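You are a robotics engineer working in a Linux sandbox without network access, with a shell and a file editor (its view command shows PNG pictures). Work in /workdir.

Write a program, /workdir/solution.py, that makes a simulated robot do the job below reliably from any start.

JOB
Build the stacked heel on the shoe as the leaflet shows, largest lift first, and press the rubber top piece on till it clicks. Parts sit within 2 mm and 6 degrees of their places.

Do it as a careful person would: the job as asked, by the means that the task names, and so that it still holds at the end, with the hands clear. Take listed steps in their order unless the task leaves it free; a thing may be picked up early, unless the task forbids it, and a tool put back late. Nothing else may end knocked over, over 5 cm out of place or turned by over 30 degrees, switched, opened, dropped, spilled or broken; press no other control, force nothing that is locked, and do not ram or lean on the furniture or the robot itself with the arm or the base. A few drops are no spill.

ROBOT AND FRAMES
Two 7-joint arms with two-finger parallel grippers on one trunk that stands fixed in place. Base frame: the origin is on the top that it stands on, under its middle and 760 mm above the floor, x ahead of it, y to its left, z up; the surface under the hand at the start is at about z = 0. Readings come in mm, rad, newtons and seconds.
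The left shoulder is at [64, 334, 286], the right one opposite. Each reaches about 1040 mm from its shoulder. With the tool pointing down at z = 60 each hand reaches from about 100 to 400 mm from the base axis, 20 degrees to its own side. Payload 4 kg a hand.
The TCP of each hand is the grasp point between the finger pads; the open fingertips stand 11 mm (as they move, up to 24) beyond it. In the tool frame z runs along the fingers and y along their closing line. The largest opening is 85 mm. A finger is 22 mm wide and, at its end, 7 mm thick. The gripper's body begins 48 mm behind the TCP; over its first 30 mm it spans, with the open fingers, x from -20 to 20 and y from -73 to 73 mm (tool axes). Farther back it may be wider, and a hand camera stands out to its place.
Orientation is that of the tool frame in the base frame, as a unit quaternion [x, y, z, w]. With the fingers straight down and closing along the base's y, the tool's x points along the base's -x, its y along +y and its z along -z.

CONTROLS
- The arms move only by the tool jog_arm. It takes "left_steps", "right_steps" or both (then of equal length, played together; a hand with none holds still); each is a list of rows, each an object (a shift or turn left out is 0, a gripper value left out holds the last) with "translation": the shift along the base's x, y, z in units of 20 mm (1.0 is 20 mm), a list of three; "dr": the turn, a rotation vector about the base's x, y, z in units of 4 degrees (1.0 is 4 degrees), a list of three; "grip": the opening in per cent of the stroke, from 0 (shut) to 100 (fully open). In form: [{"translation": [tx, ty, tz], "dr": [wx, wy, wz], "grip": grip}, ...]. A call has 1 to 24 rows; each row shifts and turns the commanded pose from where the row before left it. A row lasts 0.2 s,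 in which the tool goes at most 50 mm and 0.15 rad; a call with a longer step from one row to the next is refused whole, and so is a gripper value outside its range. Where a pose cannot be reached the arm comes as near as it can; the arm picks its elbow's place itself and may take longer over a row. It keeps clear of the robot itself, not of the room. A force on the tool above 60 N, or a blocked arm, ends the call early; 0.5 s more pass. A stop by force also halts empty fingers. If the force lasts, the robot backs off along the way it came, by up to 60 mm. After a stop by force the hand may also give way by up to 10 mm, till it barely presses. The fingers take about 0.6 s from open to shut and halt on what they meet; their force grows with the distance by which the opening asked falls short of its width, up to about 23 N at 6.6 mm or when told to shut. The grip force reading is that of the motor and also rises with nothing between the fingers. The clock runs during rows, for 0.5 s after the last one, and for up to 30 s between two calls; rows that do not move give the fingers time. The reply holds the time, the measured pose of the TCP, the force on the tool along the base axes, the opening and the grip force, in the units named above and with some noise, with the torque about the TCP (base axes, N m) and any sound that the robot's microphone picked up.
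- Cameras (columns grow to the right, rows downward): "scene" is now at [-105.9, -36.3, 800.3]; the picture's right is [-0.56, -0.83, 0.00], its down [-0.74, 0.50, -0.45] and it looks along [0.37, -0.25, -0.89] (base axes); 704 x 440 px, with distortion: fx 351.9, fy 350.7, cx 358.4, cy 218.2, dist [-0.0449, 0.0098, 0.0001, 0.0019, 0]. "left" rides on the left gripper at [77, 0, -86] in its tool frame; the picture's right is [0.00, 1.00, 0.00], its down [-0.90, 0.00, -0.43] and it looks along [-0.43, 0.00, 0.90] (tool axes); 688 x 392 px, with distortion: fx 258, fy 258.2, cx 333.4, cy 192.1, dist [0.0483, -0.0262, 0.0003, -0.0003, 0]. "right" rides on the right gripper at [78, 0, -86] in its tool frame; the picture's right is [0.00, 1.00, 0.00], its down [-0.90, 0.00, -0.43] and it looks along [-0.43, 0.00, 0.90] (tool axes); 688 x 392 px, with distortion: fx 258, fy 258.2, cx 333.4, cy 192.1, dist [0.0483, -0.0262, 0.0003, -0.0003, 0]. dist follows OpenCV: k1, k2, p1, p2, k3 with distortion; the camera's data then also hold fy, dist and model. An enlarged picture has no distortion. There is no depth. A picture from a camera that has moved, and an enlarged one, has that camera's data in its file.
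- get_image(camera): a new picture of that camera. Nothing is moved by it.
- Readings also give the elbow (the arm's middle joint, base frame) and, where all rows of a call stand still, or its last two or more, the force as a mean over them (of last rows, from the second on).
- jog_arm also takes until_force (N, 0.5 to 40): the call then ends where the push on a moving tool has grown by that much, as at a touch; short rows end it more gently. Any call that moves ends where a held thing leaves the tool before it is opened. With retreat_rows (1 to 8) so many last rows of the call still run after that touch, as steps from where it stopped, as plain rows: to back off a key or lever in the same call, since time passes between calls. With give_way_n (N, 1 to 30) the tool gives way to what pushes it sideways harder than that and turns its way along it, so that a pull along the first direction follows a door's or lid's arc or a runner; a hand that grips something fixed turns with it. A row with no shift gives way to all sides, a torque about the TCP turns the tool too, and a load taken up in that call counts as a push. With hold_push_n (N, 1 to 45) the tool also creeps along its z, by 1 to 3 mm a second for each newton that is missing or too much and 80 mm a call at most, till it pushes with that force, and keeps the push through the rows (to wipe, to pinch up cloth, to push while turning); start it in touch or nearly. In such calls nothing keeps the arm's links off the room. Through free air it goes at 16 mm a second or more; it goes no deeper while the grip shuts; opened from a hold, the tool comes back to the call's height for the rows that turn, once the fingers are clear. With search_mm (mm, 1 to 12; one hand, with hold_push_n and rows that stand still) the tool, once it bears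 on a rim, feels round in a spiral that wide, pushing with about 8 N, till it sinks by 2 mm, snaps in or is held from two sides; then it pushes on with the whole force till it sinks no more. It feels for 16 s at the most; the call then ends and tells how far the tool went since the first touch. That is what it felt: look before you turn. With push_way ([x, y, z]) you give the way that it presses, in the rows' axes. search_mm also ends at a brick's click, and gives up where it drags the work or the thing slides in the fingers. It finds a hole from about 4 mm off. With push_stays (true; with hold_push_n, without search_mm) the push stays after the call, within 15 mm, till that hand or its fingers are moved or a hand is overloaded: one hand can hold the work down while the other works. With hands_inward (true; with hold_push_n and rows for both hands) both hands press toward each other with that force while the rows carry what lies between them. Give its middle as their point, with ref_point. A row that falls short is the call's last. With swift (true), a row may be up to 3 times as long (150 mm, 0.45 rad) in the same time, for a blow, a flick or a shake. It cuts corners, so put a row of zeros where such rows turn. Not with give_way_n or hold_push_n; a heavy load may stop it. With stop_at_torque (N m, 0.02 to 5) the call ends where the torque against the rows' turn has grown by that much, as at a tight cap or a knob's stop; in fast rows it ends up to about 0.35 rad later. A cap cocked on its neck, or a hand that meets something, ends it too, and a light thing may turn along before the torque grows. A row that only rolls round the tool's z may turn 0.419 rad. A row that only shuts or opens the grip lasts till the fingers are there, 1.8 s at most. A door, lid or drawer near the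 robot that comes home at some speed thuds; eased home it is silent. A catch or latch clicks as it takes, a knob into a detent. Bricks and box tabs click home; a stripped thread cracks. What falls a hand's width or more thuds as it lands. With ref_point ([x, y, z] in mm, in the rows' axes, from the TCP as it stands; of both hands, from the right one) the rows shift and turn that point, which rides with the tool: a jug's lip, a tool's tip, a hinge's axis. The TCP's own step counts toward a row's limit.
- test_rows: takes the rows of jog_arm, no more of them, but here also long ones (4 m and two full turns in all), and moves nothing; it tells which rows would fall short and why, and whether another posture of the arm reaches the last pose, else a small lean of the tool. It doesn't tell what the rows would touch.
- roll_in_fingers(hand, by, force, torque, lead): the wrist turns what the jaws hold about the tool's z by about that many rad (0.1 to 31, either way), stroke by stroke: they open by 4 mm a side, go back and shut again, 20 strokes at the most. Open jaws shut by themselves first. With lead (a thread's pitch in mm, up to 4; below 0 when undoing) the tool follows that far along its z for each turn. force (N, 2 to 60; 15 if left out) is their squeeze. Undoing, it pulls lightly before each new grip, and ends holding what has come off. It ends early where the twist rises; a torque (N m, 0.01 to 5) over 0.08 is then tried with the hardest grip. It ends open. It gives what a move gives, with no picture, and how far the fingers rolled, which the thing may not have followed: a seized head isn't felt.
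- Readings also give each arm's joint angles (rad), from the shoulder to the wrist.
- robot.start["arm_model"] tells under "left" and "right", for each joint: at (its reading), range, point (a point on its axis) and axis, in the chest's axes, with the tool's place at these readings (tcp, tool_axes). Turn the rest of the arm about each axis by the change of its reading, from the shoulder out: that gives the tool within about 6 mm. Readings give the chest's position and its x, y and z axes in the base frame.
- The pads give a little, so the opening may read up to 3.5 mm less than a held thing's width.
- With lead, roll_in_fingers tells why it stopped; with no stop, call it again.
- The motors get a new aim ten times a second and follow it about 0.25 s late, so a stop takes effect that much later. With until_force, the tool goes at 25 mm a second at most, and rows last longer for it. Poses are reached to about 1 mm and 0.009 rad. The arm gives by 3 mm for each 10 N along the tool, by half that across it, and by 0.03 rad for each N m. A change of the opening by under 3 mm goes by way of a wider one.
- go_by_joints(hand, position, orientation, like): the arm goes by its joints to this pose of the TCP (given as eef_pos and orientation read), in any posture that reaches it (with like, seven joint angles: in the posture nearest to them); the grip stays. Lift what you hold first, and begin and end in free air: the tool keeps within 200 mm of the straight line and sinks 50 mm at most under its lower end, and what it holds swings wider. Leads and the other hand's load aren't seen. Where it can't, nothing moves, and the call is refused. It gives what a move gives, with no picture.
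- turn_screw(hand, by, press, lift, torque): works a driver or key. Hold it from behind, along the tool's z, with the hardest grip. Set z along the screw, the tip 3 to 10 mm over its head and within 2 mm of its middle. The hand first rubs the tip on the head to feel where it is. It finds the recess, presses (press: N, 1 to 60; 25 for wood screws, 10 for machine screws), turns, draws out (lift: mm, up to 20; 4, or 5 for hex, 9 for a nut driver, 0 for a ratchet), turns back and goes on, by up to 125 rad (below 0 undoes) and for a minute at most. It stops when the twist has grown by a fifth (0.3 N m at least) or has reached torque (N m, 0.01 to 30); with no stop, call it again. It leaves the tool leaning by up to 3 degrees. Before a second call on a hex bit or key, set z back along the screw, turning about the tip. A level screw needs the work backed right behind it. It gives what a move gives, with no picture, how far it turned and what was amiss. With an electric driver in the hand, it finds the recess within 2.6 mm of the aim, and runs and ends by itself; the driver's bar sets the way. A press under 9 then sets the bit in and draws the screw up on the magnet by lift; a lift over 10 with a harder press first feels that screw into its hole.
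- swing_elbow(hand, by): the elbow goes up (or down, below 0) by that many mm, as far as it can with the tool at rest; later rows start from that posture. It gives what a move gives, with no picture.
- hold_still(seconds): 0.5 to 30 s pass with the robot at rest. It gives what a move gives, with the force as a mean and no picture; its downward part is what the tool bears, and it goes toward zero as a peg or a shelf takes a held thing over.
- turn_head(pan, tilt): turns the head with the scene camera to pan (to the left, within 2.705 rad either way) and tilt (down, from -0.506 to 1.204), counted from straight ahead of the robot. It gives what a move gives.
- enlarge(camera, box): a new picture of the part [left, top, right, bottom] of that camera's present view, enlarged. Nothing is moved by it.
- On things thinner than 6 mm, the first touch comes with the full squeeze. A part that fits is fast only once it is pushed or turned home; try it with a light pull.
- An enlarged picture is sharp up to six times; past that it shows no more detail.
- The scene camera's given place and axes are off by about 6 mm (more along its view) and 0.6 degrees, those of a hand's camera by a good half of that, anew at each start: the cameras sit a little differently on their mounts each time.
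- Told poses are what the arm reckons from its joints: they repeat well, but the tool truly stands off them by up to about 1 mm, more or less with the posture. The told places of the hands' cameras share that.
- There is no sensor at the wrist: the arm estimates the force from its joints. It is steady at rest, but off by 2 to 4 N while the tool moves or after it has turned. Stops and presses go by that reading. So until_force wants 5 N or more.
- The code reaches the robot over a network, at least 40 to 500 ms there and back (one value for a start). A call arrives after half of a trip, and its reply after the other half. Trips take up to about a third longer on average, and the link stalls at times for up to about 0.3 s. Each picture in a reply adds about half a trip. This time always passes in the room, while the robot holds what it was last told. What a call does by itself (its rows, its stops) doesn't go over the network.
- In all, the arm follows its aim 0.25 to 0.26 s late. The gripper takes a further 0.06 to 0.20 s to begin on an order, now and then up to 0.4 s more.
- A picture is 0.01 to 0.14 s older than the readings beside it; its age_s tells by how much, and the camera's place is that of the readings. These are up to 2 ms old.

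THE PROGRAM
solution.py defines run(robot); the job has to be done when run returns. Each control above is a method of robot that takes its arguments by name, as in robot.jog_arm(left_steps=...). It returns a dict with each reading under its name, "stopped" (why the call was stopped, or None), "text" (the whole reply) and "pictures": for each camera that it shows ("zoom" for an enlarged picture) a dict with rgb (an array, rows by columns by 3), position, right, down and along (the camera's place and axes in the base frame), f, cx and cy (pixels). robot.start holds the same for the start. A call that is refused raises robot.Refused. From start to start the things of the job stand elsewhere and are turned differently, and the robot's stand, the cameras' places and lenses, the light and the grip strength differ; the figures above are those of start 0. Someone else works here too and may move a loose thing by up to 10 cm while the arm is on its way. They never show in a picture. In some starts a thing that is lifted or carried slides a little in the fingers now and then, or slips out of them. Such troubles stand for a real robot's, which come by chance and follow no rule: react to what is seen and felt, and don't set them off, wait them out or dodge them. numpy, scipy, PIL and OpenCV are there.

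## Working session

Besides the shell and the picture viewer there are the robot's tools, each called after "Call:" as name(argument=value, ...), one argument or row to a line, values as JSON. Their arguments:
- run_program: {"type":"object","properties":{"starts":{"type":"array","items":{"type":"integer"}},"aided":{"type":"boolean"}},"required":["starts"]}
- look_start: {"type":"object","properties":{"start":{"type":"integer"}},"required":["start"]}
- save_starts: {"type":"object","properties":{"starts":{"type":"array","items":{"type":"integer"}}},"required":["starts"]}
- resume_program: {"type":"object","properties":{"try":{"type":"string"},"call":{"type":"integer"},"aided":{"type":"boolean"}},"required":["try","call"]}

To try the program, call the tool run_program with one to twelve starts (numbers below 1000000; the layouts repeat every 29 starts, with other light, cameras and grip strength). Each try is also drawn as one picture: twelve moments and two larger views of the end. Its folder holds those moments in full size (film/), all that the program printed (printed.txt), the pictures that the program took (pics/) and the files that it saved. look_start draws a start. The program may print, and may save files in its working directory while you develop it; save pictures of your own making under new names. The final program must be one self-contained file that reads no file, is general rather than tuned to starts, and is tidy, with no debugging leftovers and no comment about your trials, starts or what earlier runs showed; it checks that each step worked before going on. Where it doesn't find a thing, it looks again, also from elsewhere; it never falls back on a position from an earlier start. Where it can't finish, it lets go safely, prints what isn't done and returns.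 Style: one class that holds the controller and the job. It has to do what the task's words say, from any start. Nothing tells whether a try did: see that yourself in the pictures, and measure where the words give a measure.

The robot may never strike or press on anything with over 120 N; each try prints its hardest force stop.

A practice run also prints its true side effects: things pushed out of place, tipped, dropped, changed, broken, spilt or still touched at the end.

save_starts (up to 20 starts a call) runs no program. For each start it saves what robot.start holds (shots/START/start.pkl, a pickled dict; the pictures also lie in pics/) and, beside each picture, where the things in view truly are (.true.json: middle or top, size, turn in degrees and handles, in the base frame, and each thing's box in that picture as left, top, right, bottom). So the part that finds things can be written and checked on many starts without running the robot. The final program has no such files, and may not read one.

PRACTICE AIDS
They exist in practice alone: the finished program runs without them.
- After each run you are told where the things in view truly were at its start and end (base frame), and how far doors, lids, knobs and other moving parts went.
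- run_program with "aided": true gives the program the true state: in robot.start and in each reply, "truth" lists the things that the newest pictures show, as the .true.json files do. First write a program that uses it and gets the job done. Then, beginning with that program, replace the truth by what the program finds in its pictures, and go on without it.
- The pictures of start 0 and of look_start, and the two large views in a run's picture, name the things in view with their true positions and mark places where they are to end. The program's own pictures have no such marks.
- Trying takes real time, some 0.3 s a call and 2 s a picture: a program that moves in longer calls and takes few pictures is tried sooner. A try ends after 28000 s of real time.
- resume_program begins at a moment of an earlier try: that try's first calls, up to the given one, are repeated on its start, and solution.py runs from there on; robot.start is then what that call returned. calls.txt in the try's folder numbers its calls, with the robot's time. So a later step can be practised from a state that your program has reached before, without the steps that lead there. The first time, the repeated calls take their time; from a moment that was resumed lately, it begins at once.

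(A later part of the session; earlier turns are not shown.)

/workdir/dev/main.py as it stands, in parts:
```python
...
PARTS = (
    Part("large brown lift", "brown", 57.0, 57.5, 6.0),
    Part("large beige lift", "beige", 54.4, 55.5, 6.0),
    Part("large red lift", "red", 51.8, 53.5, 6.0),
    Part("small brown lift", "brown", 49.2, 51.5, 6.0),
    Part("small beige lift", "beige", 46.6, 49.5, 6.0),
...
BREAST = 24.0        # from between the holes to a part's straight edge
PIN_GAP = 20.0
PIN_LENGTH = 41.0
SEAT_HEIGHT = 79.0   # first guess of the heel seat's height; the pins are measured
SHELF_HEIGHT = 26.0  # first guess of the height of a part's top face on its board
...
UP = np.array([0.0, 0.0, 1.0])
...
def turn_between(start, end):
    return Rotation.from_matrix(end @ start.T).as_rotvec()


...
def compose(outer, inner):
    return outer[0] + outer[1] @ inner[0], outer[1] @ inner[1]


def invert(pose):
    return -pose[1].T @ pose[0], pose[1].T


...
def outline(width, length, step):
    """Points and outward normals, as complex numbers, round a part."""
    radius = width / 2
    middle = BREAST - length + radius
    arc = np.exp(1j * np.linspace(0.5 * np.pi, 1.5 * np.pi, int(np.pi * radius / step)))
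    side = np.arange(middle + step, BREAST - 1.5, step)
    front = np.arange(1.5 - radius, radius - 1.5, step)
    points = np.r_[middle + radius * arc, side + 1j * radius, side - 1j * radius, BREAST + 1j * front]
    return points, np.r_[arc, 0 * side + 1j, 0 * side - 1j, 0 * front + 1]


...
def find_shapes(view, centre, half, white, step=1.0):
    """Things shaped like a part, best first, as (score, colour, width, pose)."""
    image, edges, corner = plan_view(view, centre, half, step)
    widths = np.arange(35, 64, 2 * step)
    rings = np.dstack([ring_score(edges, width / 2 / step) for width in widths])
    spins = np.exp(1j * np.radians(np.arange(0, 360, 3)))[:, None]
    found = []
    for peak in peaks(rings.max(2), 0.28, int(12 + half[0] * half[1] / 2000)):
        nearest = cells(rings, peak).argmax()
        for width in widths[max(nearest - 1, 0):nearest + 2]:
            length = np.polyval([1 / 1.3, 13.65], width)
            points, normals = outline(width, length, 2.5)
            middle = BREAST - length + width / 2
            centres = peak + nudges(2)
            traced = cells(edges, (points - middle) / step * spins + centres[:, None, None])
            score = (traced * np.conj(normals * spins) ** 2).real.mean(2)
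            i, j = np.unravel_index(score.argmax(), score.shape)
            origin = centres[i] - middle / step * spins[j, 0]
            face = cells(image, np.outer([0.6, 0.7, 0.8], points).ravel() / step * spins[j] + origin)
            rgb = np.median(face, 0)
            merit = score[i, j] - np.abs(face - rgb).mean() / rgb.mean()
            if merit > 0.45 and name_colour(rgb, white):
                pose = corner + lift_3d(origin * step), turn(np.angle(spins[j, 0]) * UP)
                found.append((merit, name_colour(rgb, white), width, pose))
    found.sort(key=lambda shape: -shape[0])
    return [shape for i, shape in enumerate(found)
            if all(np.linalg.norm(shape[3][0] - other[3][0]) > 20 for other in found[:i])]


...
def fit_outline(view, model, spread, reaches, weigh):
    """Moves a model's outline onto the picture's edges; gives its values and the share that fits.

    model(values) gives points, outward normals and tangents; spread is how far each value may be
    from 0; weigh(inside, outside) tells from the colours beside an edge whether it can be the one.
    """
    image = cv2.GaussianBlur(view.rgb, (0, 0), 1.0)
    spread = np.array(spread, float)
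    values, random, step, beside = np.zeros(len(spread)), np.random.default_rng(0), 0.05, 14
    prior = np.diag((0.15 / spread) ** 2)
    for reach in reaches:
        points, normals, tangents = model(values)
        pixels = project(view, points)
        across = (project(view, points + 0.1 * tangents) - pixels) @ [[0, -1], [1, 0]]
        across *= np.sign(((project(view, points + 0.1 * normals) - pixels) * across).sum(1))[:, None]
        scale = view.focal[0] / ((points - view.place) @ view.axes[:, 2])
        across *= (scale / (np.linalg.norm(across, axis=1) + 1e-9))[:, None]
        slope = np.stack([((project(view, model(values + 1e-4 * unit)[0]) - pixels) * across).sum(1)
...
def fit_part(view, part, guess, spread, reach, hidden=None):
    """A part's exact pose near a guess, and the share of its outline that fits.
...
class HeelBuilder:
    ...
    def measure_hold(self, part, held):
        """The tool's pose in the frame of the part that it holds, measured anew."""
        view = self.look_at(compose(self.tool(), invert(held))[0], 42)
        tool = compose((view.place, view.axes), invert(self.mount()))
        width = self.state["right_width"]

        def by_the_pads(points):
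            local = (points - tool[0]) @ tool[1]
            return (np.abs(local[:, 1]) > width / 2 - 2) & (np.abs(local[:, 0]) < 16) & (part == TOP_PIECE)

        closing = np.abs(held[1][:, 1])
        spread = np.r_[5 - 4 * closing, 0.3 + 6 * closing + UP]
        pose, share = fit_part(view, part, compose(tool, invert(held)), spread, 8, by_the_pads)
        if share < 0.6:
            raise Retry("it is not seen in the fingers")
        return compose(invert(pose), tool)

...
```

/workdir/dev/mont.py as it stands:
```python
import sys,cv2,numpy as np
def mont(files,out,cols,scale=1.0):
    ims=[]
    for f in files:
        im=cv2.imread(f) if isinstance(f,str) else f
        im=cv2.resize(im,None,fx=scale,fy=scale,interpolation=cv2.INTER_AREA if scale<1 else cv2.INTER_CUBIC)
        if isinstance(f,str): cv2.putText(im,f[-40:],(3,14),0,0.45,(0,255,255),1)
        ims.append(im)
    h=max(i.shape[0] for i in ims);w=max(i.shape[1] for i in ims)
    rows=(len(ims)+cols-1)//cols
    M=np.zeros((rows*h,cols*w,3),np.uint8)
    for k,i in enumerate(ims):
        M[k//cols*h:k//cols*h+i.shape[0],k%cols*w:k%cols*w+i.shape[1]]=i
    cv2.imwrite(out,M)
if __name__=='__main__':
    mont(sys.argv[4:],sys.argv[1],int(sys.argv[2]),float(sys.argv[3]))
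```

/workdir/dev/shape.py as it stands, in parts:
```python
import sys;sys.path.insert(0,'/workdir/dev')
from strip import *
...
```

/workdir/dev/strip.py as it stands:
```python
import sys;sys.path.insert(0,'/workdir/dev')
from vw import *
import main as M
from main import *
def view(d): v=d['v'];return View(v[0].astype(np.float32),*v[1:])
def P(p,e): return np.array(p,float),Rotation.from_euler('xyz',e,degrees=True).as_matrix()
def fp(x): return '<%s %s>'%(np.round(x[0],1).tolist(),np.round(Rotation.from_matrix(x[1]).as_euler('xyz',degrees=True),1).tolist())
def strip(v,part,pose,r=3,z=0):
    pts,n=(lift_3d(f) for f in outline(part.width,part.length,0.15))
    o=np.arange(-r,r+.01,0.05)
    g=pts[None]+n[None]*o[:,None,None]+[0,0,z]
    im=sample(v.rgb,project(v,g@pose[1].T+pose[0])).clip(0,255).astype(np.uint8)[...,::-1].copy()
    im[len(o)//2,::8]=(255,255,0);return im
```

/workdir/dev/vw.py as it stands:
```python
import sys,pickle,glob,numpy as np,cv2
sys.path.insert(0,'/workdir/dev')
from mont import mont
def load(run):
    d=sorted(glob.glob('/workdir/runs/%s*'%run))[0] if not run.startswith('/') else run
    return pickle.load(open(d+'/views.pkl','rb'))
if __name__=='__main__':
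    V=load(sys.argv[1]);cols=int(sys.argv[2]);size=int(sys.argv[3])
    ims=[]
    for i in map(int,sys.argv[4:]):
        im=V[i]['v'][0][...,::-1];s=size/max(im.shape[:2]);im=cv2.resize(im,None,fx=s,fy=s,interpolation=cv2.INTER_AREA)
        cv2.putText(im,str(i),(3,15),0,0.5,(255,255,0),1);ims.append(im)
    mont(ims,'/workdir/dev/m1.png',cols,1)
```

```bash
cd /workdir && python - <<'E'
import re
s=open('dev/main.py').read()
for a in ('57','55','53','51','49','47','45'): s=s.replace(', %s.5, '%a,', %s.6, '%a)
s=s.replace('PIN_LENGTH = 41.0','PIN_LENGTH = 42.0').replace('SEAT_HEIGHT = 79.0','SEAT_HEIGHT = 78.0')
s=s.replace('''PIN_GAP = 20.0''','''WAIST = -4.0         # where its straight sides meet its round end, a half ellipse
PIN_GAP = 20.0''')
s=s.replace('''    radius = width / 2
    middle = BREAST - length + radius
    arc = np.exp(1j * np.linspace(0.5 * np.pi, 1.5 * np.pi, int(np.pi * radius / step)))
    side = np.arange(middle + step, BREAST - 1.5, step)
    front = np.arange(1.5 - radius, radius - 1.5, step)
    points = np.r_[middle + radius * arc, side + 1j * radius, side - 1j * radius, BREAST + 1j * front]
    return points, np.r_[arc, 0 * side + 1j, 0 * side - 1j, 0 * front + 1]
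''','''    half, bulge = width / 2, length - BREAST + WAIST
    arc = np.exp(1j * np.linspace(0.5 * np.pi, 1.5 * np.pi, int(np.pi * half / step)))
    side = np.arange(WAIST + step, BREAST - 1.5, step)
    front = np.arange(1.5 - half, half - 1.5, step)
    points = np.r_[WAIST + bulge * arc.real + 1j * half * arc.imag,
                   side + 1j * half, side - 1j * half, BREAST + 1j * front]
    normals = np.r_[half * arc.real + 1j * bulge * arc.imag, 0 * side + 1j, 0 * side - 1j, 0 * front + 1]
    return points, normals / np.abs(normals)
''')
s=s.replace("widths[max(nearest - 1, 0):nearest + 2]","widths[max(nearest - int(2 / step), 0):nearest + 2]")
s=s.replace("[1 / 1.3, 13.65]","[1 / 1.3, 13.75]")
s=s.replace("prior = np.diag((0.15 / spread) ** 2)","prior = np.diag((0.4 / spread) ** 2)")
s=s.replace("0.3 + 6 * closing + UP","0.3 + 2 * closing + UP")
open('dev/main.py','w').write(s)
E
cat dev/main.py dev/wrap.py > solution.py; python - <<'E'
import sys;sys.path.insert(0,'/workdir/dev')
from shape import *
import re
V=load('008')
for l in open('runs/008_start0/log.txt'):
    m=re.match(r'fit_part\(view(\d+), ([a-z ]+), <(\[.*?\]) (\[.*?\])>, (.*?[\])]), (\d+).*-> (.*)',l)
    if not m: continue
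    i=int(m[1]);k=[p.name for p in PARTS].index(m[2]);sp=list(eval(m[5]))
    if 'fn' in l: sp[4]=3
    elif i>10: continue
    p,sh=fit_part(view(V[i]),PARTS[k],P(eval(m[3]),eval(m[4])),sp,int(m[6]))
    print(i,m[2],fp(p),round(sh,2),'was',m[7])
E
```

```text
3 small beige lift <[123.1, -194.3, 7.4] [-0.0, -0.0, -11.6]> 0.87 was (<[123.5, -194.8, 8.7] [-0.0, 0.0, -11.7]>, 0.84)
4 large red lift <[167.8, -27.6, 26.7] [-0.0, 0.0, -11.6]> 0.79 was (<[167.9, -28.1, 27.3] [-0.0, 0.0, -11.7]>, 0.80)
5 large beige lift <[142.0, -605.3, 22.4] [0.0, 0.0, -24.7]> 1.0 was (<[141.9, -605.4, 22.2] [0.0, 0.0, -24.7]>, 0.96)
6 large brown lift <[141.0, -97.8, 2.8] [-0.0, -0.0, -11.5]> 0.79 was (<[140.8, -97.4, 2.0] [-0.0, -0.0, -11.5]>, 0.77)
7 large red lift <[169.7, -539.0, -30.3] [0.0, 0.0, -24.4]> 0.54 was (<[169.8, -538.8, -29.9] [0.0, 0.0, -24.5]>, 0.52)
7 small red lift <[179.3, -523.2, 22.0] [0.0, -0.0, -24.8]> 0.96 was (<[179.9, -522.3, 24.8] [0.0, 0.0, -24.7]>, 0.93)
8 rubber top piece <[324.6, -497.9, 26.0] [0.0, 0.0, 3.2]> 0.94 was (<[324.0, -497.5, 28.5] [0.0, 0.0, 4.3]>, 0.75)
9 small brown lift <[217.4, -440.8, 23.0] [-0.0, -0.0, -25.0]> 0.95 was (<[217.6, -440.6, 24.7] [-0.0, -0.0, -25.0]>, 0.98)
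15 large brown lift <[224.4, -329.2, 138.2] [-0.1, 0.9, -0.3]> 0.77 was (<[224.1, -329.2, 137.8] [0.1, -2.3, -0.2]>, 0.76)
20 large beige lift <[225.4, -329.7, 137.9] [-0.0, -1.2, 0.3]> 0.77 was (<[225.2, -329.8, 137.4] [1.0, -3.4, 0.3]>, 0.83)
21 large beige lift <[224.5, -329.6, 128.8] [-0.2, 0.7, 0.2]> 0.71 was (<[224.9, -329.6, 129.2] [0.3, 3.7, -0.5]>, 0.82)
26 large red lift <[224.7, -329.9, 137.2] [0.0, -1.1, 0.1]> 0.81 was (<[224.7, -329.8, 136.4] [0.3, -2.2, 0.0]>, 0.76)
27 large red lift <[224.8, -329.6, 129.6] [-0.0, 0.2, 0.2]> 0.84 was (<[225.1, -329.7, 130.1] [0.1, 4.0, 0.1]>, 0.79)
28 large red lift <[225.3, -329.9, 128.4] [-0.2, -1.9, 0.1]> 0.85 was (<[225.1, -330.0, 128.6] [0.2, -2.8, 0.3]>, 0.84)
33 small brown lift <[224.9, -329.7, 136.7] [-0.1, -2.5, -0.4]> 0.69 was (<[224.8, -329.6, 136.5] [-0.3, -1.6, -0.5]>, 0.72)
34 small brown lift <[224.5, -330.4, 129.9] [-0.3, -0.2, 0.3]> 0.66 was (<[224.8, -330.1, 129.0] [0.2, 1.7, 0.4]>, 0.75)
39 small beige lift <[225.1, -329.0, 137.5] [0.3, 3.4, -0.3]> 0.87 was (<[225.3, -328.9, 138.1] [0.2, 6.9, -0.5]>, 0.78)
40 small beige lift <[224.7, -329.5, 128.7] [0.1, -2.6, 0.1]> 0.76 was (<[224.0, -329.2, 128.5] [0.3, -9.7, 0.1]>, 0.70)
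41 small beige lift <[224.8, -330.1, 128.6] [0.3, 4.1, 0.1]> 0.86 was (<[224.9, -330.0, 128.7] [0.1, 7.9, -0.1]>, 0.79)
42 small beige lift <[224.7, -329.9, 128.9] [-0.1, -1.7, 0.2]> 0.72 was (<[224.2, -329.8, 127.9] [0.2, -4.7, 0.1]>, 0.78)
```

Call:
run_program(
  starts=[0,1,3],
  aided=true,
)

```text
start 0: the program ran to its end; ended at 165 s after 51 calls; force stops 0; side effects: none; picture: runs/009_start0/film.png
truly, at the start (base frame, mm): large brown heel lift middle [146.0, -118.0, 23.0], turned -102.0 degrees; large beige heel lift middle [140.0, -604.0, 23.0], turned -115.0 degrees; large red heel lift middle [166.0, -30.0, 23.0], turned -102.0 degrees; small brown heel lift middle [217.0, -442.0, 23.0], turned -115.0 degrees; small beige heel lift middle [131.0, -206.0, 23.0], turned -102.0 degrees; small red heel lift middle [181.0, -524.0, 23.0], turned -115.0 degrees; rubber top piece middle [326.0, -499.0, 24.0], turned -87.0 degrees; leaflet middle [423.0, -57.0, 133.0], turned -98.0 degrees; lift board middle [179.0, -523.0, 10.0], turned -115.0 degrees; lift board middle [149.0, -118.0, 10.0], turned -102.0 degrees
truly, at the end (base frame, mm): large brown heel lift middle [68.0, -275.0, 29.0], turned 1.0 degrees; large beige heel lift middle [140.0, -604.0, 23.0], turned -115.0 degrees; large red heel lift middle [166.0, -30.0, 23.0], turned -102.0 degrees; small brown heel lift middle [217.0, -442.0, 23.0], turned -115.0 degrees; small beige heel lift middle [131.0, -206.0, 23.0], turned -102.0 degrees; small red heel lift middle [181.0, -524.0, 23.0], turned -115.0 degrees; rubber top piece middle [326.0, -499.0, 24.0], turned -87.0 degrees; leaflet middle [423.0, -57.0, 133.0], turned -98.0 degrees; lift board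 middle [149.0, -118.0, 10.0], turned -102.0 degrees; felt pad middle [315.0, 385.0, 24.0], turned -90.0 degrees; thumb nut middle [280.0, 300.0, 8.0], turned -90.0 degrees; tension spring middle [245.0, 385.0, 33.0], turned -90.0 degrees; top piece block middle [325.0, -499.0, 10.0], turned -87.0 degrees; tension disc middle [315.0, 455.0, 24.0], turned -90.0 degrees; peg board middle [280.0, 420.0, 14.0], turned -90.0 degrees; lift board middle [179.0, -523.0, 10.0], turned -115.0 degrees
large brown lift: it has been moved
large brown lift: the hand fell short (stopped in row 1 (right hand): the held thing left the tool; the commanded pose is now the measured one)
large brown lift: it is not to be seen
large brown lift: it is not to be seen
Not done: large brown lift, large beige lift, large red lift, small brown lift, small beige lift, small red lift, rubber top piece (the large brown lift could not be set on).

start 1: the program ran to its end; ended at 268 s after 175 calls; force stops 0; side effects: none; picture: runs/009_start1/film.png
truly, at the start (base frame, mm): large brown heel lift middle [180.0, -151.0, 23.0], turned -93.0 degrees; large beige heel lift middle [111.0, -628.0, 23.0], turned -90.0 degrees; large red heel lift middle [187.0, -61.0, 23.0], turned -93.0 degrees; small brown heel lift middle [112.0, -448.0, 23.0], turned -90.0 degrees; small beige heel lift middle [179.0, -241.0, 23.0], turned -93.0 degrees; small red heel lift middle [114.0, -538.0, 23.0], turned -90.0 degrees; rubber top piece middle [249.0, -603.0, 24.0], turned -76.0 degrees; leaflet middle [453.0, -77.0, 133.0], turned -107.0 degrees; lift board middle [112.0, -538.0, 10.0], turned -90.0 degrees; top piece block middle [248.0, -603.0, 10.0], turned -76.0 degrees
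truly, at the end (base frame, mm): large brown heel lift middle [220.0, -380.0, 81.0], turned -90.0 degrees; large beige heel lift middle [221.0, -380.0, 87.0], turned -90.0 degrees; large red heel lift middle [222.0, -380.0, 93.0], turned -90.0 degrees; small brown heel lift middle [223.0, -380.0, 99.0], turned -90.0 degrees; small beige heel lift middle [224.0, -380.0, 105.0], turned -90.0 degrees; small red heel lift middle [225.0, -380.0, 111.0], turned -90.0 degrees; rubber top piece middle [226.0, -380.0, 118.0], turned -90.0 degrees; lift board middle [112.0, -538.0, 10.0], turned -90.0 degrees; top piece block middle [248.0, -602.0, 10.0], turned -76.0 degrees; lift board middle [183.0, -151.0, 10.0], turned -93.0 degrees; leaflet middle [453.0, -77.0, 133.0], turned -107.0 degrees; felt pad middle [315.0, 335.0, 24.0], turned -90.0 degrees; tension disc middle [315.0, 405.0, 24.0], turned -90.0 degrees; tension spring middle [245.0, 335.0, 33.0], turned -90.0 degrees; thumb nut middle [280.0, 250.0, 8.0], turned -90.0 degrees; peg board middle [280.0, 370.0, 14.0], turned -90.0 degrees
Not done: rubber top piece (the hand fell short (out of reach)).

start 3: the program ran to its end; ended at 237 s after 138 calls; force stops 0; side effects: heel lift5 is still touched; picture: runs/009_start3/film.png
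truly, at the start (base frame, mm): large brown heel lift middle [188.0, -130.0, 23.0], turned -116.0 degrees; large beige heel lift middle [221.0, -608.0, 23.0], turned -58.0 degrees; large red heel lift middle [229.0, -50.0, 23.0], turned -116.0 degrees; small brown heel lift middle [126.0, -455.0, 23.0], turned -58.0 degrees; small beige heel lift middle [152.0, -213.0, 23.0], turned -116.0 degrees; small red heel lift middle [176.0, -530.0, 23.0], turned -58.0 degrees; rubber top piece middle [372.0, -557.0, 24.0], turned -115.0 degrees; leaflet middle [451.0, -55.0, 133.0], turned -100.0 degrees; lift board middle [174.0, -531.0, 10.0], turned -58.0 degrees
truly, at the end (base frame, mm): large brown heel lift middle [220.0, -330.0, 81.0], turned -91.0 degrees; large beige heel lift middle [221.0, -330.0, 87.0], turned -91.0 degrees; large red heel lift middle [222.0, -330.0, 93.0], turned -91.0 degrees; small brown heel lift middle [223.0, -330.0, 99.0], turned -89.0 degrees; small beige heel lift middle [224.0, -331.0, 121.0], turned -90.0 degrees; small red heel lift middle [176.0, -530.0, 23.0], turned -58.0 degrees; rubber top piece middle [372.0, -557.0, 24.0], turned -115.0 degrees; lift board middle [191.0, -131.0, 10.0], turned -116.0 degrees; lift board middle [174.0, -531.0, 10.0], turned -58.0 degrees; top piece block middle [371.0, -556.0, 10.0], turned -115.0 degrees; leaflet middle [451.0, -55.0, 133.0], turned -100.0 degrees; felt pad middle [315.0, 385.0, 24.0], turned -90.0 degrees; thumb nut middle [280.0, 300.0, 8.0], turned -90.0 degrees; tension spring middle [245.0, 385.0, 33.0], turned -90.0 degrees; tension disc middle [315.0, 455.0, 24.0], turned -90.0 degrees; peg board middle [280.0, 420.0, 14.0], turned -90.0 degrees
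large brown lift: it has been moved
large red lift: it has been moved
Not done: small beige lift, small red lift, rubber top piece (it does not go onto the pins).
```

```bash
cd /workdir; tail -qn1 runs/009*/log.txt; cut -c1-260 runs/009_start0/log.txt | grep -v "^  #.*enlarge" | sed -e 's/ q=\[[^]]*\]//' | awk '/plan_grasps\(rubber/{p=1} p' | grep -v -E "^(find_shapes|in_reach)" | head -70
```

```text
mount_error <[-1.7, 4.6, 3.8] [0.0, 0.0, -0.0]> real 298 cpu 29
mount_error <[-2.0, 0.1, 0.8] [0.0, 0.0, -0.3]> real 426 cpu 18
mount_error <[-1.6, 1.3, -0.3] [0.0, 0.0, 0.1]> real 383 cpu 19
```

```bash
cd /workdir && cat > dev/lg <<'E'
#!/bin/bash
# lg run start-pattern nlines
f=$(ls -d /workdir/runs/$1 | head -1)/log.txt
sed -e 's/ q=\[[^]]*\]//' $f | grep -v -E "^  #.*enlarge|^find_shapes|^in_reach|test_rows every" | awk -v P="$2" '$0~P{p=1} p' | head -${3:-50} | cut -c1-${4:-240}
E
chmod +x dev/lg; dev/lg 009_start0 "until_force" 14 400; echo; dev/lg 009_start1 "^pick.rubber" 40 400; echo; dev/lg 009_start3 "^pick.small beige" 30
```

```text
  #26 jog_arm {'until_force': 8} t=52.6 p=[162.7, -122.2, 46.9] F=[0.7, -1.0, 1.4] w=73.2/0.0
  #27 jog_arm  t=54.4 p=[162.6, -122.4, 47.2] F=[0.0, -0.9, 0.7] w=56.4/22.7
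      TRUE large brown heel lift ([145.0, -118.0, 23.0], -102.0, 1)
  #28 jog_arm  t=55.8 p=[162.6, -122.2, 67.7] F=[1.2, -0.1, -0.7] w=56.4/22.6
      TRUE large brown heel lift ([145.0, -118.0, 44.0], -102.0, 1)
pick(large brown lift) -> ((0, 25), <[12.4, 0.0, 12.8] [180.0, -25.0, 180.0]>)
  #29 jog_arm  t=59.6 p=[296.1, -329.4, 156.6] F=[0.2, -1.1, 1.9] w=54.3/20.3
      TRUE large brown heel lift ([278.0, -328.0, 133.0], -91.0, 1)
      TRUE large brown heel lift ([246.0, -291.0, 85.0], -65.0, 14)
find_pins(view14, <[224.8, -329.8, 120.0] [0.0, 0.0, 0.0]>, 3) -> <[223.7, -329.8, 119.3] [0.0, 0.0, 0.0]>
  #31 jog_arm  t=60.9 p=[295.5, -329.1, 156.6] F=[1.4, -1.2, 1.1] w=0.0/18.2 | stopped in row 1 (right hand): the held thing left the tool; the commanded pose is now the measured one STOPPED stopped in row 1 (right hand): the held thing left the tool; the commanded pose is now the measured one
      TRUE large brown heel lift ([68.0, -275.0, 29.0], 1.0, 90)
set_on raised Retry('the hand fell short (stopped in row 1 (right hand): the held thing left the tool; the commanded pose is now the measured one)')
  #32 jog_arm  t=62.1 p=[296.2, -329.2, 214.8] F=[1.7, -1.3, 0.1] w=0.0/18.0

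pick(rubber top piece) -> ((0, 25), <[11.5, 0.0, 17.4] [180.0, -25.0, 180.0]>)
  #159 jog_arm  t=251.2 p=[293.9, -379.9, 162.3] F=[-0.6, -0.3, 1.4] w=41.2/28.9
      TRUE rubber top piece ([284.0, -380.0, 141.0], -90.0, 1)
find_pins(view47, <[224.4, -380.1, 119.9] [0.0, 0.0, 0.3]>, 3) -> <[224.3, -379.8, 119.9] [0.0, 0.0, -0.0]>
  #161 jog_arm  t=252.5 p=[235.8, -380.0, 156.1] F=[-0.2, 0.5, 0.5] w=41.2/29.0
      TRUE rubber top piece ([226.0, -380.0, 135.0], -90.0, 0)
fit_part(view48, rubber top piece, <[224.2, -379.7, 138.7] [-0.1, 0.1, -0.2]>, [5.0, 1.0, 5.0, 0.3, 2.3, 1.3], 8, fn) -> (<[224.0, -380.0, 139.5] [-0.1, 0.4, -0.2]>, 0.91)
measure_hold(rubber top piece, <[11.5, 0.0, 17.4] [180.0, -25.0, 180.0]>) -> <[11.6, 0.3, 16.7] [180.0, -24.7, 180.0]>
  #163 jog_arm  t=253.6 p=[236.1, -379.7, 146.7] F=[0.0, -0.5, 0.8] w=41.2/28.2
      TRUE rubber top piece ([226.0, -380.0, 126.0], -90.0, 0)
fit_part(view49, rubber top piece, <[224.3, -379.6, 130.1] [0.0, -0.3, -0.1]>, [5.0, 1.0, 5.0, 0.3, 2.3, 1.3], 8, fn) -> (<[224.3, -379.5, 130.2] [0.0, 0.4, -0.1]>, 0.95)
measure_hold(rubber top piece, <[11.6, 0.3, 16.7] [180.0, -24.7, 180.0]>) -> <[11.3, 0.2, 16.7] [180.0, -24.0, 180.0]>
  #165 jog_arm  t=254.5 p=[236.2, -379.7, 147.0] F=[-0.1, -0.8, 0.5] w=41.2/29.0
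      TRUE rubber top piece ([227.0, -380.0, 126.0], -90.0, 0)
  #166 jog_arm {'until_force': 6} t=256.5 p=[235.7, -379.9, 140.7] F=[-1.2, 0.1, 1.3] w=41.2/28.6
      TRUE rubber top piece ([226.0, -380.0, 120.0], -90.0, 1)
  #167 jog_arm {'until_force': 10} t=257.2 p=[235.6, -379.9, 140.9] F=[0.0, 0.3, 0.7] w=41.2/28.8
thread(rubber top piece, <[11.3, 0.2, 16.7] [180.0, -24.0, 180.0]>) -> True
  #168 jog_arm  t=258.2 p=[235.6, -380.0, 139.8] F=[0.0, 0.0, 0.0] w=55.6/0.2
      TRUE rubber top piece ([226.0, -380.0, 120.0], -90.0, 0)
  #169 jog_arm  t=259.2 p=[235.8, -379.8, 165.9] F=[-1.4, 2.1, -1.3] w=55.6/0.0
  #170 jog_arm  t=260.4 p=[235.2, -379.1, 164.9] F=[-1.1, 1.5, -0.8] w=85.3/0.0
fit_part(view50, rubber top piece, <[224.3, -379.8, 120.9] [0.0, 0.0, -0.0]>, (2, 2, 8, 2, 2, 3), 5) -> (<[224.3, -380.0, 124.0] [0.6, 0.7, 0.2]>, 0.88)
check_seat(rubber top piece) -> (0.16, 3.06, 0.96)
set_on(rubber top piece) -> None
  #172 jog_arm  t=261.9 p=[235.3, -379.1, 164.9] F=[-1.5, 1.5, -0.8] w=0.0/23.6
  #173 jog_arm  t=262.9 p=[224.8, -379.7, 155.8] F=[-0.2, 1.1, 0.0] w=0.0/23.2
  #174 jog_arm {'until_force': 40} t=267.4 p=[224.7, -379.5, 147.6] F=[-2.4, 0.4, 36.8] w=0.0/19.1 | heard: snap
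      TRUE rubber top piece ([226.0, -380.0, 118.0], -90.0, 0)
  #175 jog_arm  t=268.4 p=[259.7, -379.9, 153.6] F=[-1.8, 0.4, -1.1] w=0.0/22.9
press_top_piece raised Retry('the hand fell short (out of reach)')
mount_error <[-2.0, 0.1, 0.8] [0.0, 0.0, -0.3]> real 426 cpu 18

pick(small beige lift) -> ((90, 35), <[-0.8, 5.9, 13.9] [-180.0, -35.0, -90.0]>)
  #131 jog_arm  t=230.5 p=[225.5, -279.2, 156.4] F=[1.3, 0.2, -0.7] w=49.9/41.6
      TRUE small beige heel lift ([225.0, -285.0, 141.0], -90.0, 1)
      TRUE small beige heel lift ([225.0, -285.0, 141.0], -91.0, 1)
find_pins(view44, <[226.0, -330.2, 118.4] [0.0, 0.0, -0.3]>, 3) -> <[224.1, -331.3, 119.2] [0.0, 0.0, -0.0]>
  #133 jog_arm  t=232.2 p=[222.9, -325.4, 151.2] F=[0.7, -0.3, -0.7] w=49.9/41.6
      TRUE small beige heel lift ([223.0, -331.0, 136.0], -90.0, 1)
fit_part(view45, small beige lift, <[223.3, -331.8, 137.5] [-0.1, 0.2, -0.1]>, [1.0, 5.0, 5.0, 2.3, 0.3, 1.3], 8, fn) -> (<[222.9, -331.6, 138.1] [0.2, 0.2, -0.3]>, 0.92)
measure_hold(small beige lift, <[-0.8, 5.9, 13.9] [-180.0, -35.0, -90.0]>) -> <[-0.4, 5.7, 13.2] [180.0, -35.3, -89.8]>
  #135 jog_arm  t=233.7 p=[223.7, -325.2, 141.2] F=[1.6, -1.1, -2.2] w=49.9/41.4
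      TRUE small beige heel lift ([224.0, -331.0, 126.0], -89.0, 1)
      TRUE small beige heel lift ([224.0, -331.0, 126.0], -90.0, 1)
fit_part(view46, small beige lift, <[223.4, -332.0, 127.7] [0.2, 0.2, 0.3]>, [1.0, 4.99, 5.0, 2.3, 0.31, 1.3], 8, fn) -> (<[223.4, -332.0, 127.7] [0.2, 0.2, 0.4]>, 0.92)
measure_hold(small beige lift, <[-0.4, 5.7, 13.2] [180.0, -35.3, -89.8]>) -> <[-0.3, 5.8, 13.3] [180.0, -35.4, -89.9]>
  #137 jog_arm  t=234.9 p=[223.7, -325.3, 140.8] F=[2.5, -1.2, -1.2] w=49.9/41.8
      TRUE small beige heel lift ([224.0, -331.0, 126.0], -90.0, 0)
  #138 jog_arm {'until_force': 6} t=237.4 p=[224.0, -324.9, 136.6] F=[-1.5, 1.4, -0.3] w=49.9/41.3 | stopped in row 7 (right hand): the force on the tool changed by as much as was asked; the commanded pose now lies on the row's line, as far
      TRUE small beige heel lift ([224.0, -331.0, 121.0], -90.0, 0)
thread(small beige lift, <[-0.3, 5.8, 13.3] [180.0, -35.4, -89.9]>) -> False
set_on raised Trouble('it does not go onto the pins')
mount_error <[-1.6, 1.3, -0.3] [0.0, 0.0, 0.1]> real 383 cpu 19
```

View /workdir/runs/009_start0/film.png

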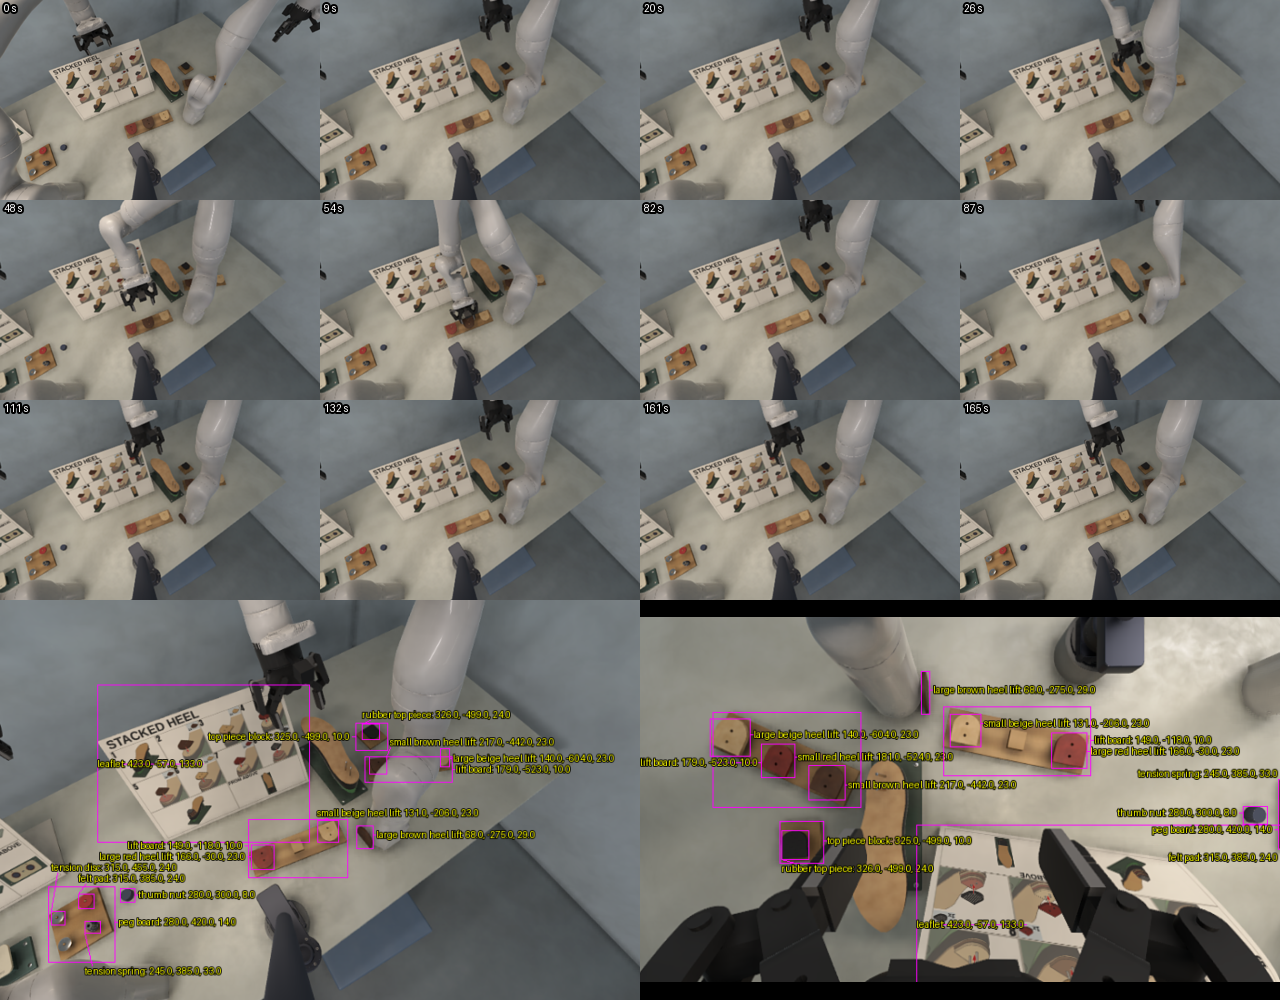

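```bash
cd /workdir && grep -h -E "^find_pins" runs/009_start{1,3}/log.txt | sed -e 's/, <.*->//' ; grep -E "view1[123]" runs/009_start0/log.txt | grep -v "^  #" | cut -c1-220; python dev/vw.py 009_start3 3 500 $(grep -E "^find_pins" runs/009_start3/log.txt | sed -e 's/find_pins(view//; s/,.*//')
```

```text
find_pins(view10 <[224.3, -380.0, 119.2] [0.0, 0.0, 0.0]>
find_pins(view13 <[224.4, -379.9, 119.9] [0.0, 0.0, 0.3]>
find_pins(view19 <[224.3, -380.0, 119.9] [0.0, 0.0, -0.0]>
find_pins(view24 <[224.5, -380.1, 119.9] [0.0, 0.0, 0.3]>
find_pins(view29 <[223.9, -379.9, 119.9] [0.0, 0.0, -0.0]>
find_pins(view35 <[224.2, -379.8, 119.9] [0.0, 0.0, -0.0]>
find_pins(view41 <[224.4, -380.1, 119.9] [0.0, 0.0, 0.3]>
find_pins(view47 <[224.3, -379.8, 119.9] [0.0, 0.0, -0.0]>
find_pins(view15 <[224.7, -329.8, 119.2] [0.0, 0.0, 0.0]>
find_pins(view19 <[224.8, -329.7, 119.2] [0.0, 0.0, 0.0]>
find_pins(view25 <[224.8, -329.8, 119.2] [0.0, 0.0, 0.0]>
find_pins(view32 <[224.6, -329.8, 119.2] [0.0, 0.0, 0.0]>
find_pins(view38 <[226.0, -330.2, 118.4] [0.0, 0.0, -0.3]>
find_pins(view44 <[224.1, -331.3, 119.2] [0.0, 0.0, -0.0]>
find_shapes(view11, [141.14, -97.79, 2.5], (55, 55), [154.0, 156.0, 147.0], 0.50) -> ((0.72, brown, 62.00, <[153.9, -119.1, 2.5] [0.0, 0.0, -12.0]>))
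fit_part(view11, large brown lift, <[151.2, -117.2, 28.3] [0.0, 0.0, -12.0]>, (8, 8, 15, 0.02, 0.02, 4), 3) -> (<[150.0, -117.4, 25.3] [0.0, -0.0, -11.8]>, 0.97)
find_shapes(view12, [150.04, -117.43, 25.3], (55, 55), [154.0, 156.0, 147.0], 0.50) -> ((0.81, brown, 58.00, <[150.3, -117.5, 25.3] [0.0, 0.0, -12.0]>))
fit_part(view12, large brown lift, <[150.0, -117.5, 30.4] [0.0, 0.0, -12.0]>, (8, 8, 15, 0.02, 0.02, 4), 3) -> (<[150.1, -117.6, 25.7] [0.0, -0.0, -11.8]>, 0.95)
find_shapes(view13, [150.1, -117.6, 25.72], (45, 45), [154.0, 156.0, 147.0], 0.50) -> ((0.57, brown, 62.00, <[152.9, -120.4, 25.7] [0.0, 0.0, -12.0]>))
fit_part(view13, large brown lift, <[151.3, -120.1, 37.4] [0.0, 0.0, -12.0]>, (8, 8, 15, 0.02, 0.02, 4), 3) -> (<[150.5, -119.9, 34.8] [-0.0, 0.0, -12.0]>, 0.66)
fit_part(view13, small brown lift, <[148.7, -119.5, 55.6] [0.0, 0.0, -12.0]>, (8, 8, 15, 0.02, 0.02, 4), 3) -> (<[147.5, -117.6, 45.4] [-0.0, -0.0, -11.7]>, 0.73)
```

View /workdir/dev/m1.png

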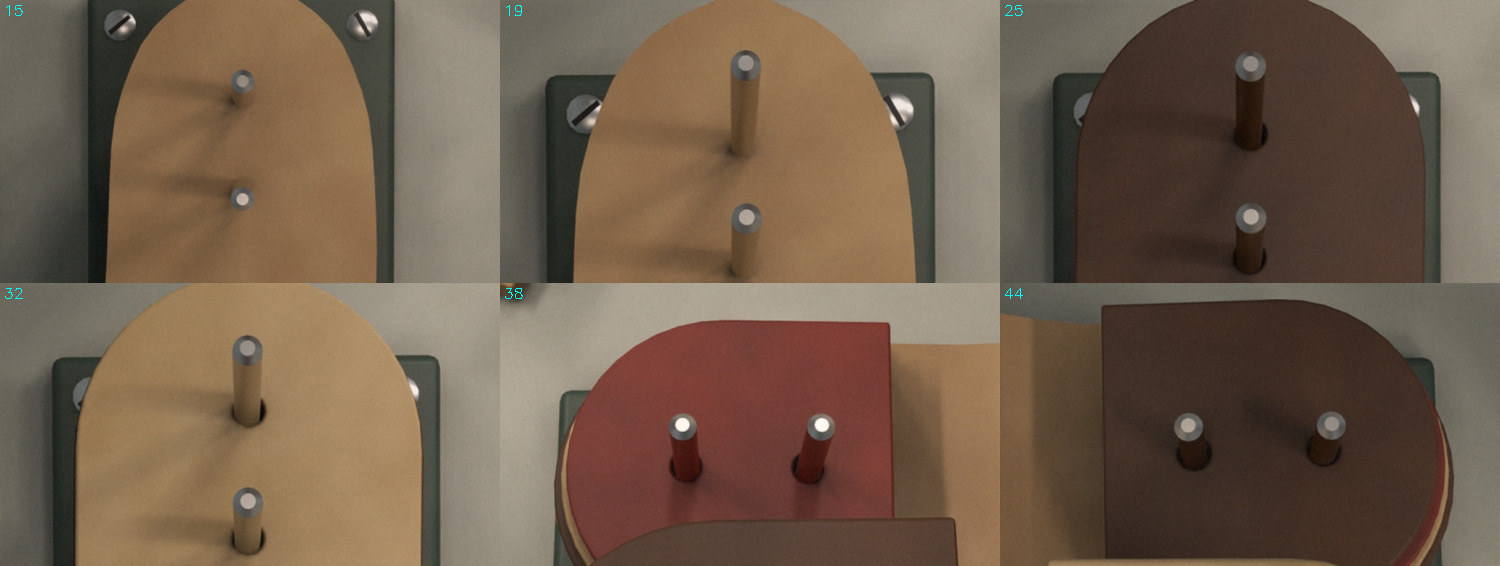

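```bash
cd /workdir && python - <<'E'
import sys;sys.path.insert(0,'/workdir/dev')
from shape import *
V=load('009_start3')
ms=[compose(invert(d['tool']),(d['v'][1],d['v'][2])) for d in V]
m0=np.mean([m[0] for m in ms[2:]],0),Rotation.from_matrix([m[1] for m in ms[2:]]).mean().as_matrix()
for i in list(range(2,6))+list(range(15,47)):
    d=V[i];t=compose((d['v'][1],d['v'][2]),invert(m0))
    print(i,fp(d['tool']),'cam-eef',np.round(t[0]-d['tool'][0],2),np.round(np.degrees(turn_between(d['tool'][1],t[1])),2),np.round(ms[i][0]-m0[0],2))
E
grep "#138" runs/009_start3/log.txt; grep -E "#17[345]" runs/009_start1/log.txt
```

```text
2 <[309.9, -400.0, 329.7] [179.9, -25.1, 179.9]> cam-eef [-1.11  0.97 -0.26] [-0.03  0.07  0.04] [0.79 1.01 0.62]
3 <[309.9, -400.0, 329.7] [179.9, -25.1, 179.9]> cam-eef [-1.1   0.97 -0.26] [-0.03  0.06  0.04] [0.79 1.01 0.62]
4 <[309.9, -400.0, 329.7] [179.9, -25.1, 179.9]> cam-eef [-1.1   0.97 -0.26] [-0.03  0.06  0.04] [0.79 1.01 0.62]
5 <[309.9, -400.0, 329.7] [179.9, -25.1, 179.9]> cam-eef [-1.1   0.97 -0.26] [-0.03  0.06  0.04] [0.79 1.01 0.62]
15 <[259.5, -328.7, 164.3] [180.0, -25.2, -179.9]> cam-eef [ 0.45 -0.35  0.2 ] [-0.08 -0.04  0.  ] [-0.27 -0.2  -0.33]
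16 <[191.7, -116.9, 214.6] [-179.8, -25.0, 154.2]> cam-eef [ 0.16 -0.93  0.07] [-0.01  0.08 -0.06] [-0.57 -0.64 -0.38]
17 <[203.6, -137.6, 215.0] [-179.9, -25.1, 154.0]> cam-eef [-0.24 -0.43 -0.13] [-0.13 -0.03  0.08] [ 0.09 -0.34  0.24]
18 <[202.4, -137.5, 62.9] [-179.7, -25.2, 154.1]> cam-eef [ 0.75 -0.66 -0.06] [ 0.02 -0.13 -0.08] [-0.74 -0.37 -0.21]
19 <[295.6, -330.7, 155.5] [-179.9, -25.1, 179.8]> cam-eef [0.5  0.09 0.11] [-0.07  0.05 -0.05] [-0.48  0.26 -0.38]
20 <[236.5, -329.9, 150.1] [-179.9, -25.0, 179.8]> cam-eef [ 0.81 -0.43  0.05] [-0.08  0.11 -0.08] [-0.87 -0.24 -0.52]
21 <[238.5, -329.8, 140.7] [179.7, -24.8, -179.2]> cam-eef [ 0.07 -0.56 -0.01] [-0.02 -0.    0.01] [-0.06 -0.53 -0.02]
22 <[238.4, -329.6, 164.0] [-179.9, -24.6, -179.4]> cam-eef [ 0.34 -0.42  0.1 ] [-0.06  0.03  0.07] [-0.32 -0.35 -0.28]
23 <[226.7, -607.7, 214.5] [179.7, -24.9, -147.3]> cam-eef [ 0.24 -0.34  0.09] [-0.01  0.06  0.01] [-0.06 -0.46 -0.16]
24 <[232.8, -599.3, 62.7] [179.9, -25.0, -147.5]> cam-eef [ 0.42 -0.27  0.04] [-0.03  0.05 -0.02] [-0.25 -0.45 -0.2 ]
25 <[294.8, -329.5, 156.2] [-180.0, -25.3, 179.9]> cam-eef [ 0.52 -0.5   0.1 ] [-0.06  0.02  0.05] [-0.46 -0.42 -0.34]
26 <[237.1, -329.3, 150.0] [-179.8, -24.7, 179.8]> cam-eef [ 0.38 -0.55  0.19] [0.03 0.11 0.02] [-0.44 -0.63 -0.48]
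27 <[234.5, -329.4, 142.7] [-179.9, -28.8, -179.8]> cam-eef [ 0.26 -0.63  0.17] [ 0.04  0.05 -0.01] [-0.23 -0.71 -0.34]
28 <[234.1, -330.1, 164.6] [-179.8, -29.5, 179.8]> cam-eef [ 0.18 -0.83 -0.42] [ 0.05 -0.02 -0.02] [-0.34 -0.92  0.3 ]
29 <[233.3, -29.6, 215.2] [179.9, -25.2, 153.9]> cam-eef [ 0.24 -0.65 -0.06] [-0.1  -0.03 -0.05] [-0.37 -0.31 -0.06]
30 <[243.1, -56.6, 214.8] [179.9, -25.2, 153.9]> cam-eef [ 0.35 -0.53  0.24] [-0.09 -0.03 -0.03] [-0.28 -0.17 -0.35]
31 <[242.8, -56.7, 63.5] [-179.9, -25.2, 153.8]> cam-eef [ 0.62 -0.85  0.5 ] [-0.01 -0.11 -0.1 ] [-0.47 -0.51 -0.72]
32 <[295.8, -329.3, 156.9] [-179.8, -25.0, 179.7]> cam-eef [ 0.17 -0.27  0.13] [-0.07 -0.03  0.02] [-0.06 -0.14 -0.15]
33 <[237.6, -329.2, 151.0] [-179.8, -24.8, 179.7]> cam-eef [ 0.05 -0.69  0.45] [-0.06  0.07 -0.04] [ 0.04 -0.54 -0.52]
34 <[238.9, -329.6, 142.0] [179.9, -25.8, 179.4]> cam-eef [ 0.07 -0.46 -0.01] [-0.03  0.09 -0.05] [-0.21 -0.36 -0.15]
35 <[238.2, -329.9, 164.0] [-179.8, -26.9, 179.3]> cam-eef [ 0.28 -0.8   0.12] [-0.08 -0.01  0.06] [-0.2  -0.67 -0.23]
36 <[120.3, -460.4, 215.6] [179.7, -40.0, 122.7]> cam-eef [ 0.57 -0.91 -0.11] [-0.12 -0.01  0.03] [-0.74  0.1  -0.47]
37 <[129.6, -459.4, 61.5] [-179.8, -40.2, 122.4]> cam-eef [ 0.11 -1.02  0.39] [-0.27 -0.12 -0.03] [-0.01 -0.37 -0.5 ]
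38 <[222.4, -381.0, 157.3] [180.0, -39.9, 90.3]> cam-eef [ 0.2  -0.88 -0.11] [-0.03  0.01 -0.11] [-0.7   0.21 -0.44]
39 <[223.8, -337.2, 149.6] [-179.9, -39.9, 89.7]> cam-eef [ 0.29 -1.19 -0.21] [ 0.04  0.   -0.05] [-1.11  0.31 -0.65]
40 <[223.7, -336.5, 140.0] [-179.8, -39.3, 89.1]> cam-eef [ 0.23 -1.1  -0.06] [-0.12  0.02  0.03] [-0.7   0.29 -0.49]
41 <[223.8, -336.5, 163.5] [-179.8, -38.6, 89.2]> cam-eef [ 0.27 -1.1   0.02] [-0.09  0.   -0.06] [-0.7   0.28 -0.58]
42 <[144.8, -198.2, 214.7] [180.0, -35.1, -115.9]> cam-eef [ 0.28 -0.56 -0.01] [-0.06  0.09  0.02] [ 0.17 -0.6   0.11]
43 <[152.7, -208.7, 63.5] [-180.0, -35.3, -115.9]> cam-eef [ 0.44 -0.45  0.08] [0.04 0.07 0.  ] [ 0.23 -0.76  0.07]
44 <[225.5, -279.2, 156.4] [179.9, -35.0, -90.4]> cam-eef [ 0.09 -0.81 -0.08] [-0.12  0.12 -0.12] [ 0.43 -0.31  0.37]
45 <[222.9, -325.4, 151.2] [179.8, -34.9, -90.0]> cam-eef [ 0.1  -0.16  0.23] [-0.18  0.09  0.02] [-0.   -0.28 -0.32]
46 <[223.7, -325.2, 141.2] [179.9, -35.0, -89.6]> cam-eef [-0.25 -0.77 -0.2 ] [-0.2   0.19  0.01] [ 0.21 -0.12  0.34]
  #138 jog_arm {'until_force': 6} t=237.4 p=[224.0, -324.9, 136.6] F=[-1.5, 1.4, -0.3] w=49.9/41.3 q=[1.3, 0.4, 0.6, 2.5, 0.4, 0.8, -2.6] | stopped in row 7 (right hand): the force on the tool changed by as much as was asked; the commanded pose now lies on the row's line, as far along as the tool got STOPPED stopped in row 7 (right hand): the force on the tool changed by as much as was asked; the commanded pose now lies on the row's line, as far along as the tool got
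  #173 jog_arm  t=262.9 p=[224.8, -379.7, 155.8] F=[-0.2, 1.1, 0.0] w=0.0/23.2 q=[-0.1, 0.3, 0.0, 2.2, 0.1, 1.1, -3.0]
  #174 jog_arm {'until_force': 40} t=267.4 p=[224.7, -379.5, 147.6] F=[-2.4, 0.4, 36.8] w=0.0/19.1 q=[-0.1, 0.3, 0.0, 2.2, 0.1, 1.0, -3.0] | heard: snap
  #175 jog_arm  t=268.4 p=[259.7, -379.9, 153.6] F=[-1.8, 0.4, -1.1] w=0.0/22.9 q=[-0.1, 0.3, 0.0, 2.1, 0.1, 1.1, -3.0]
```

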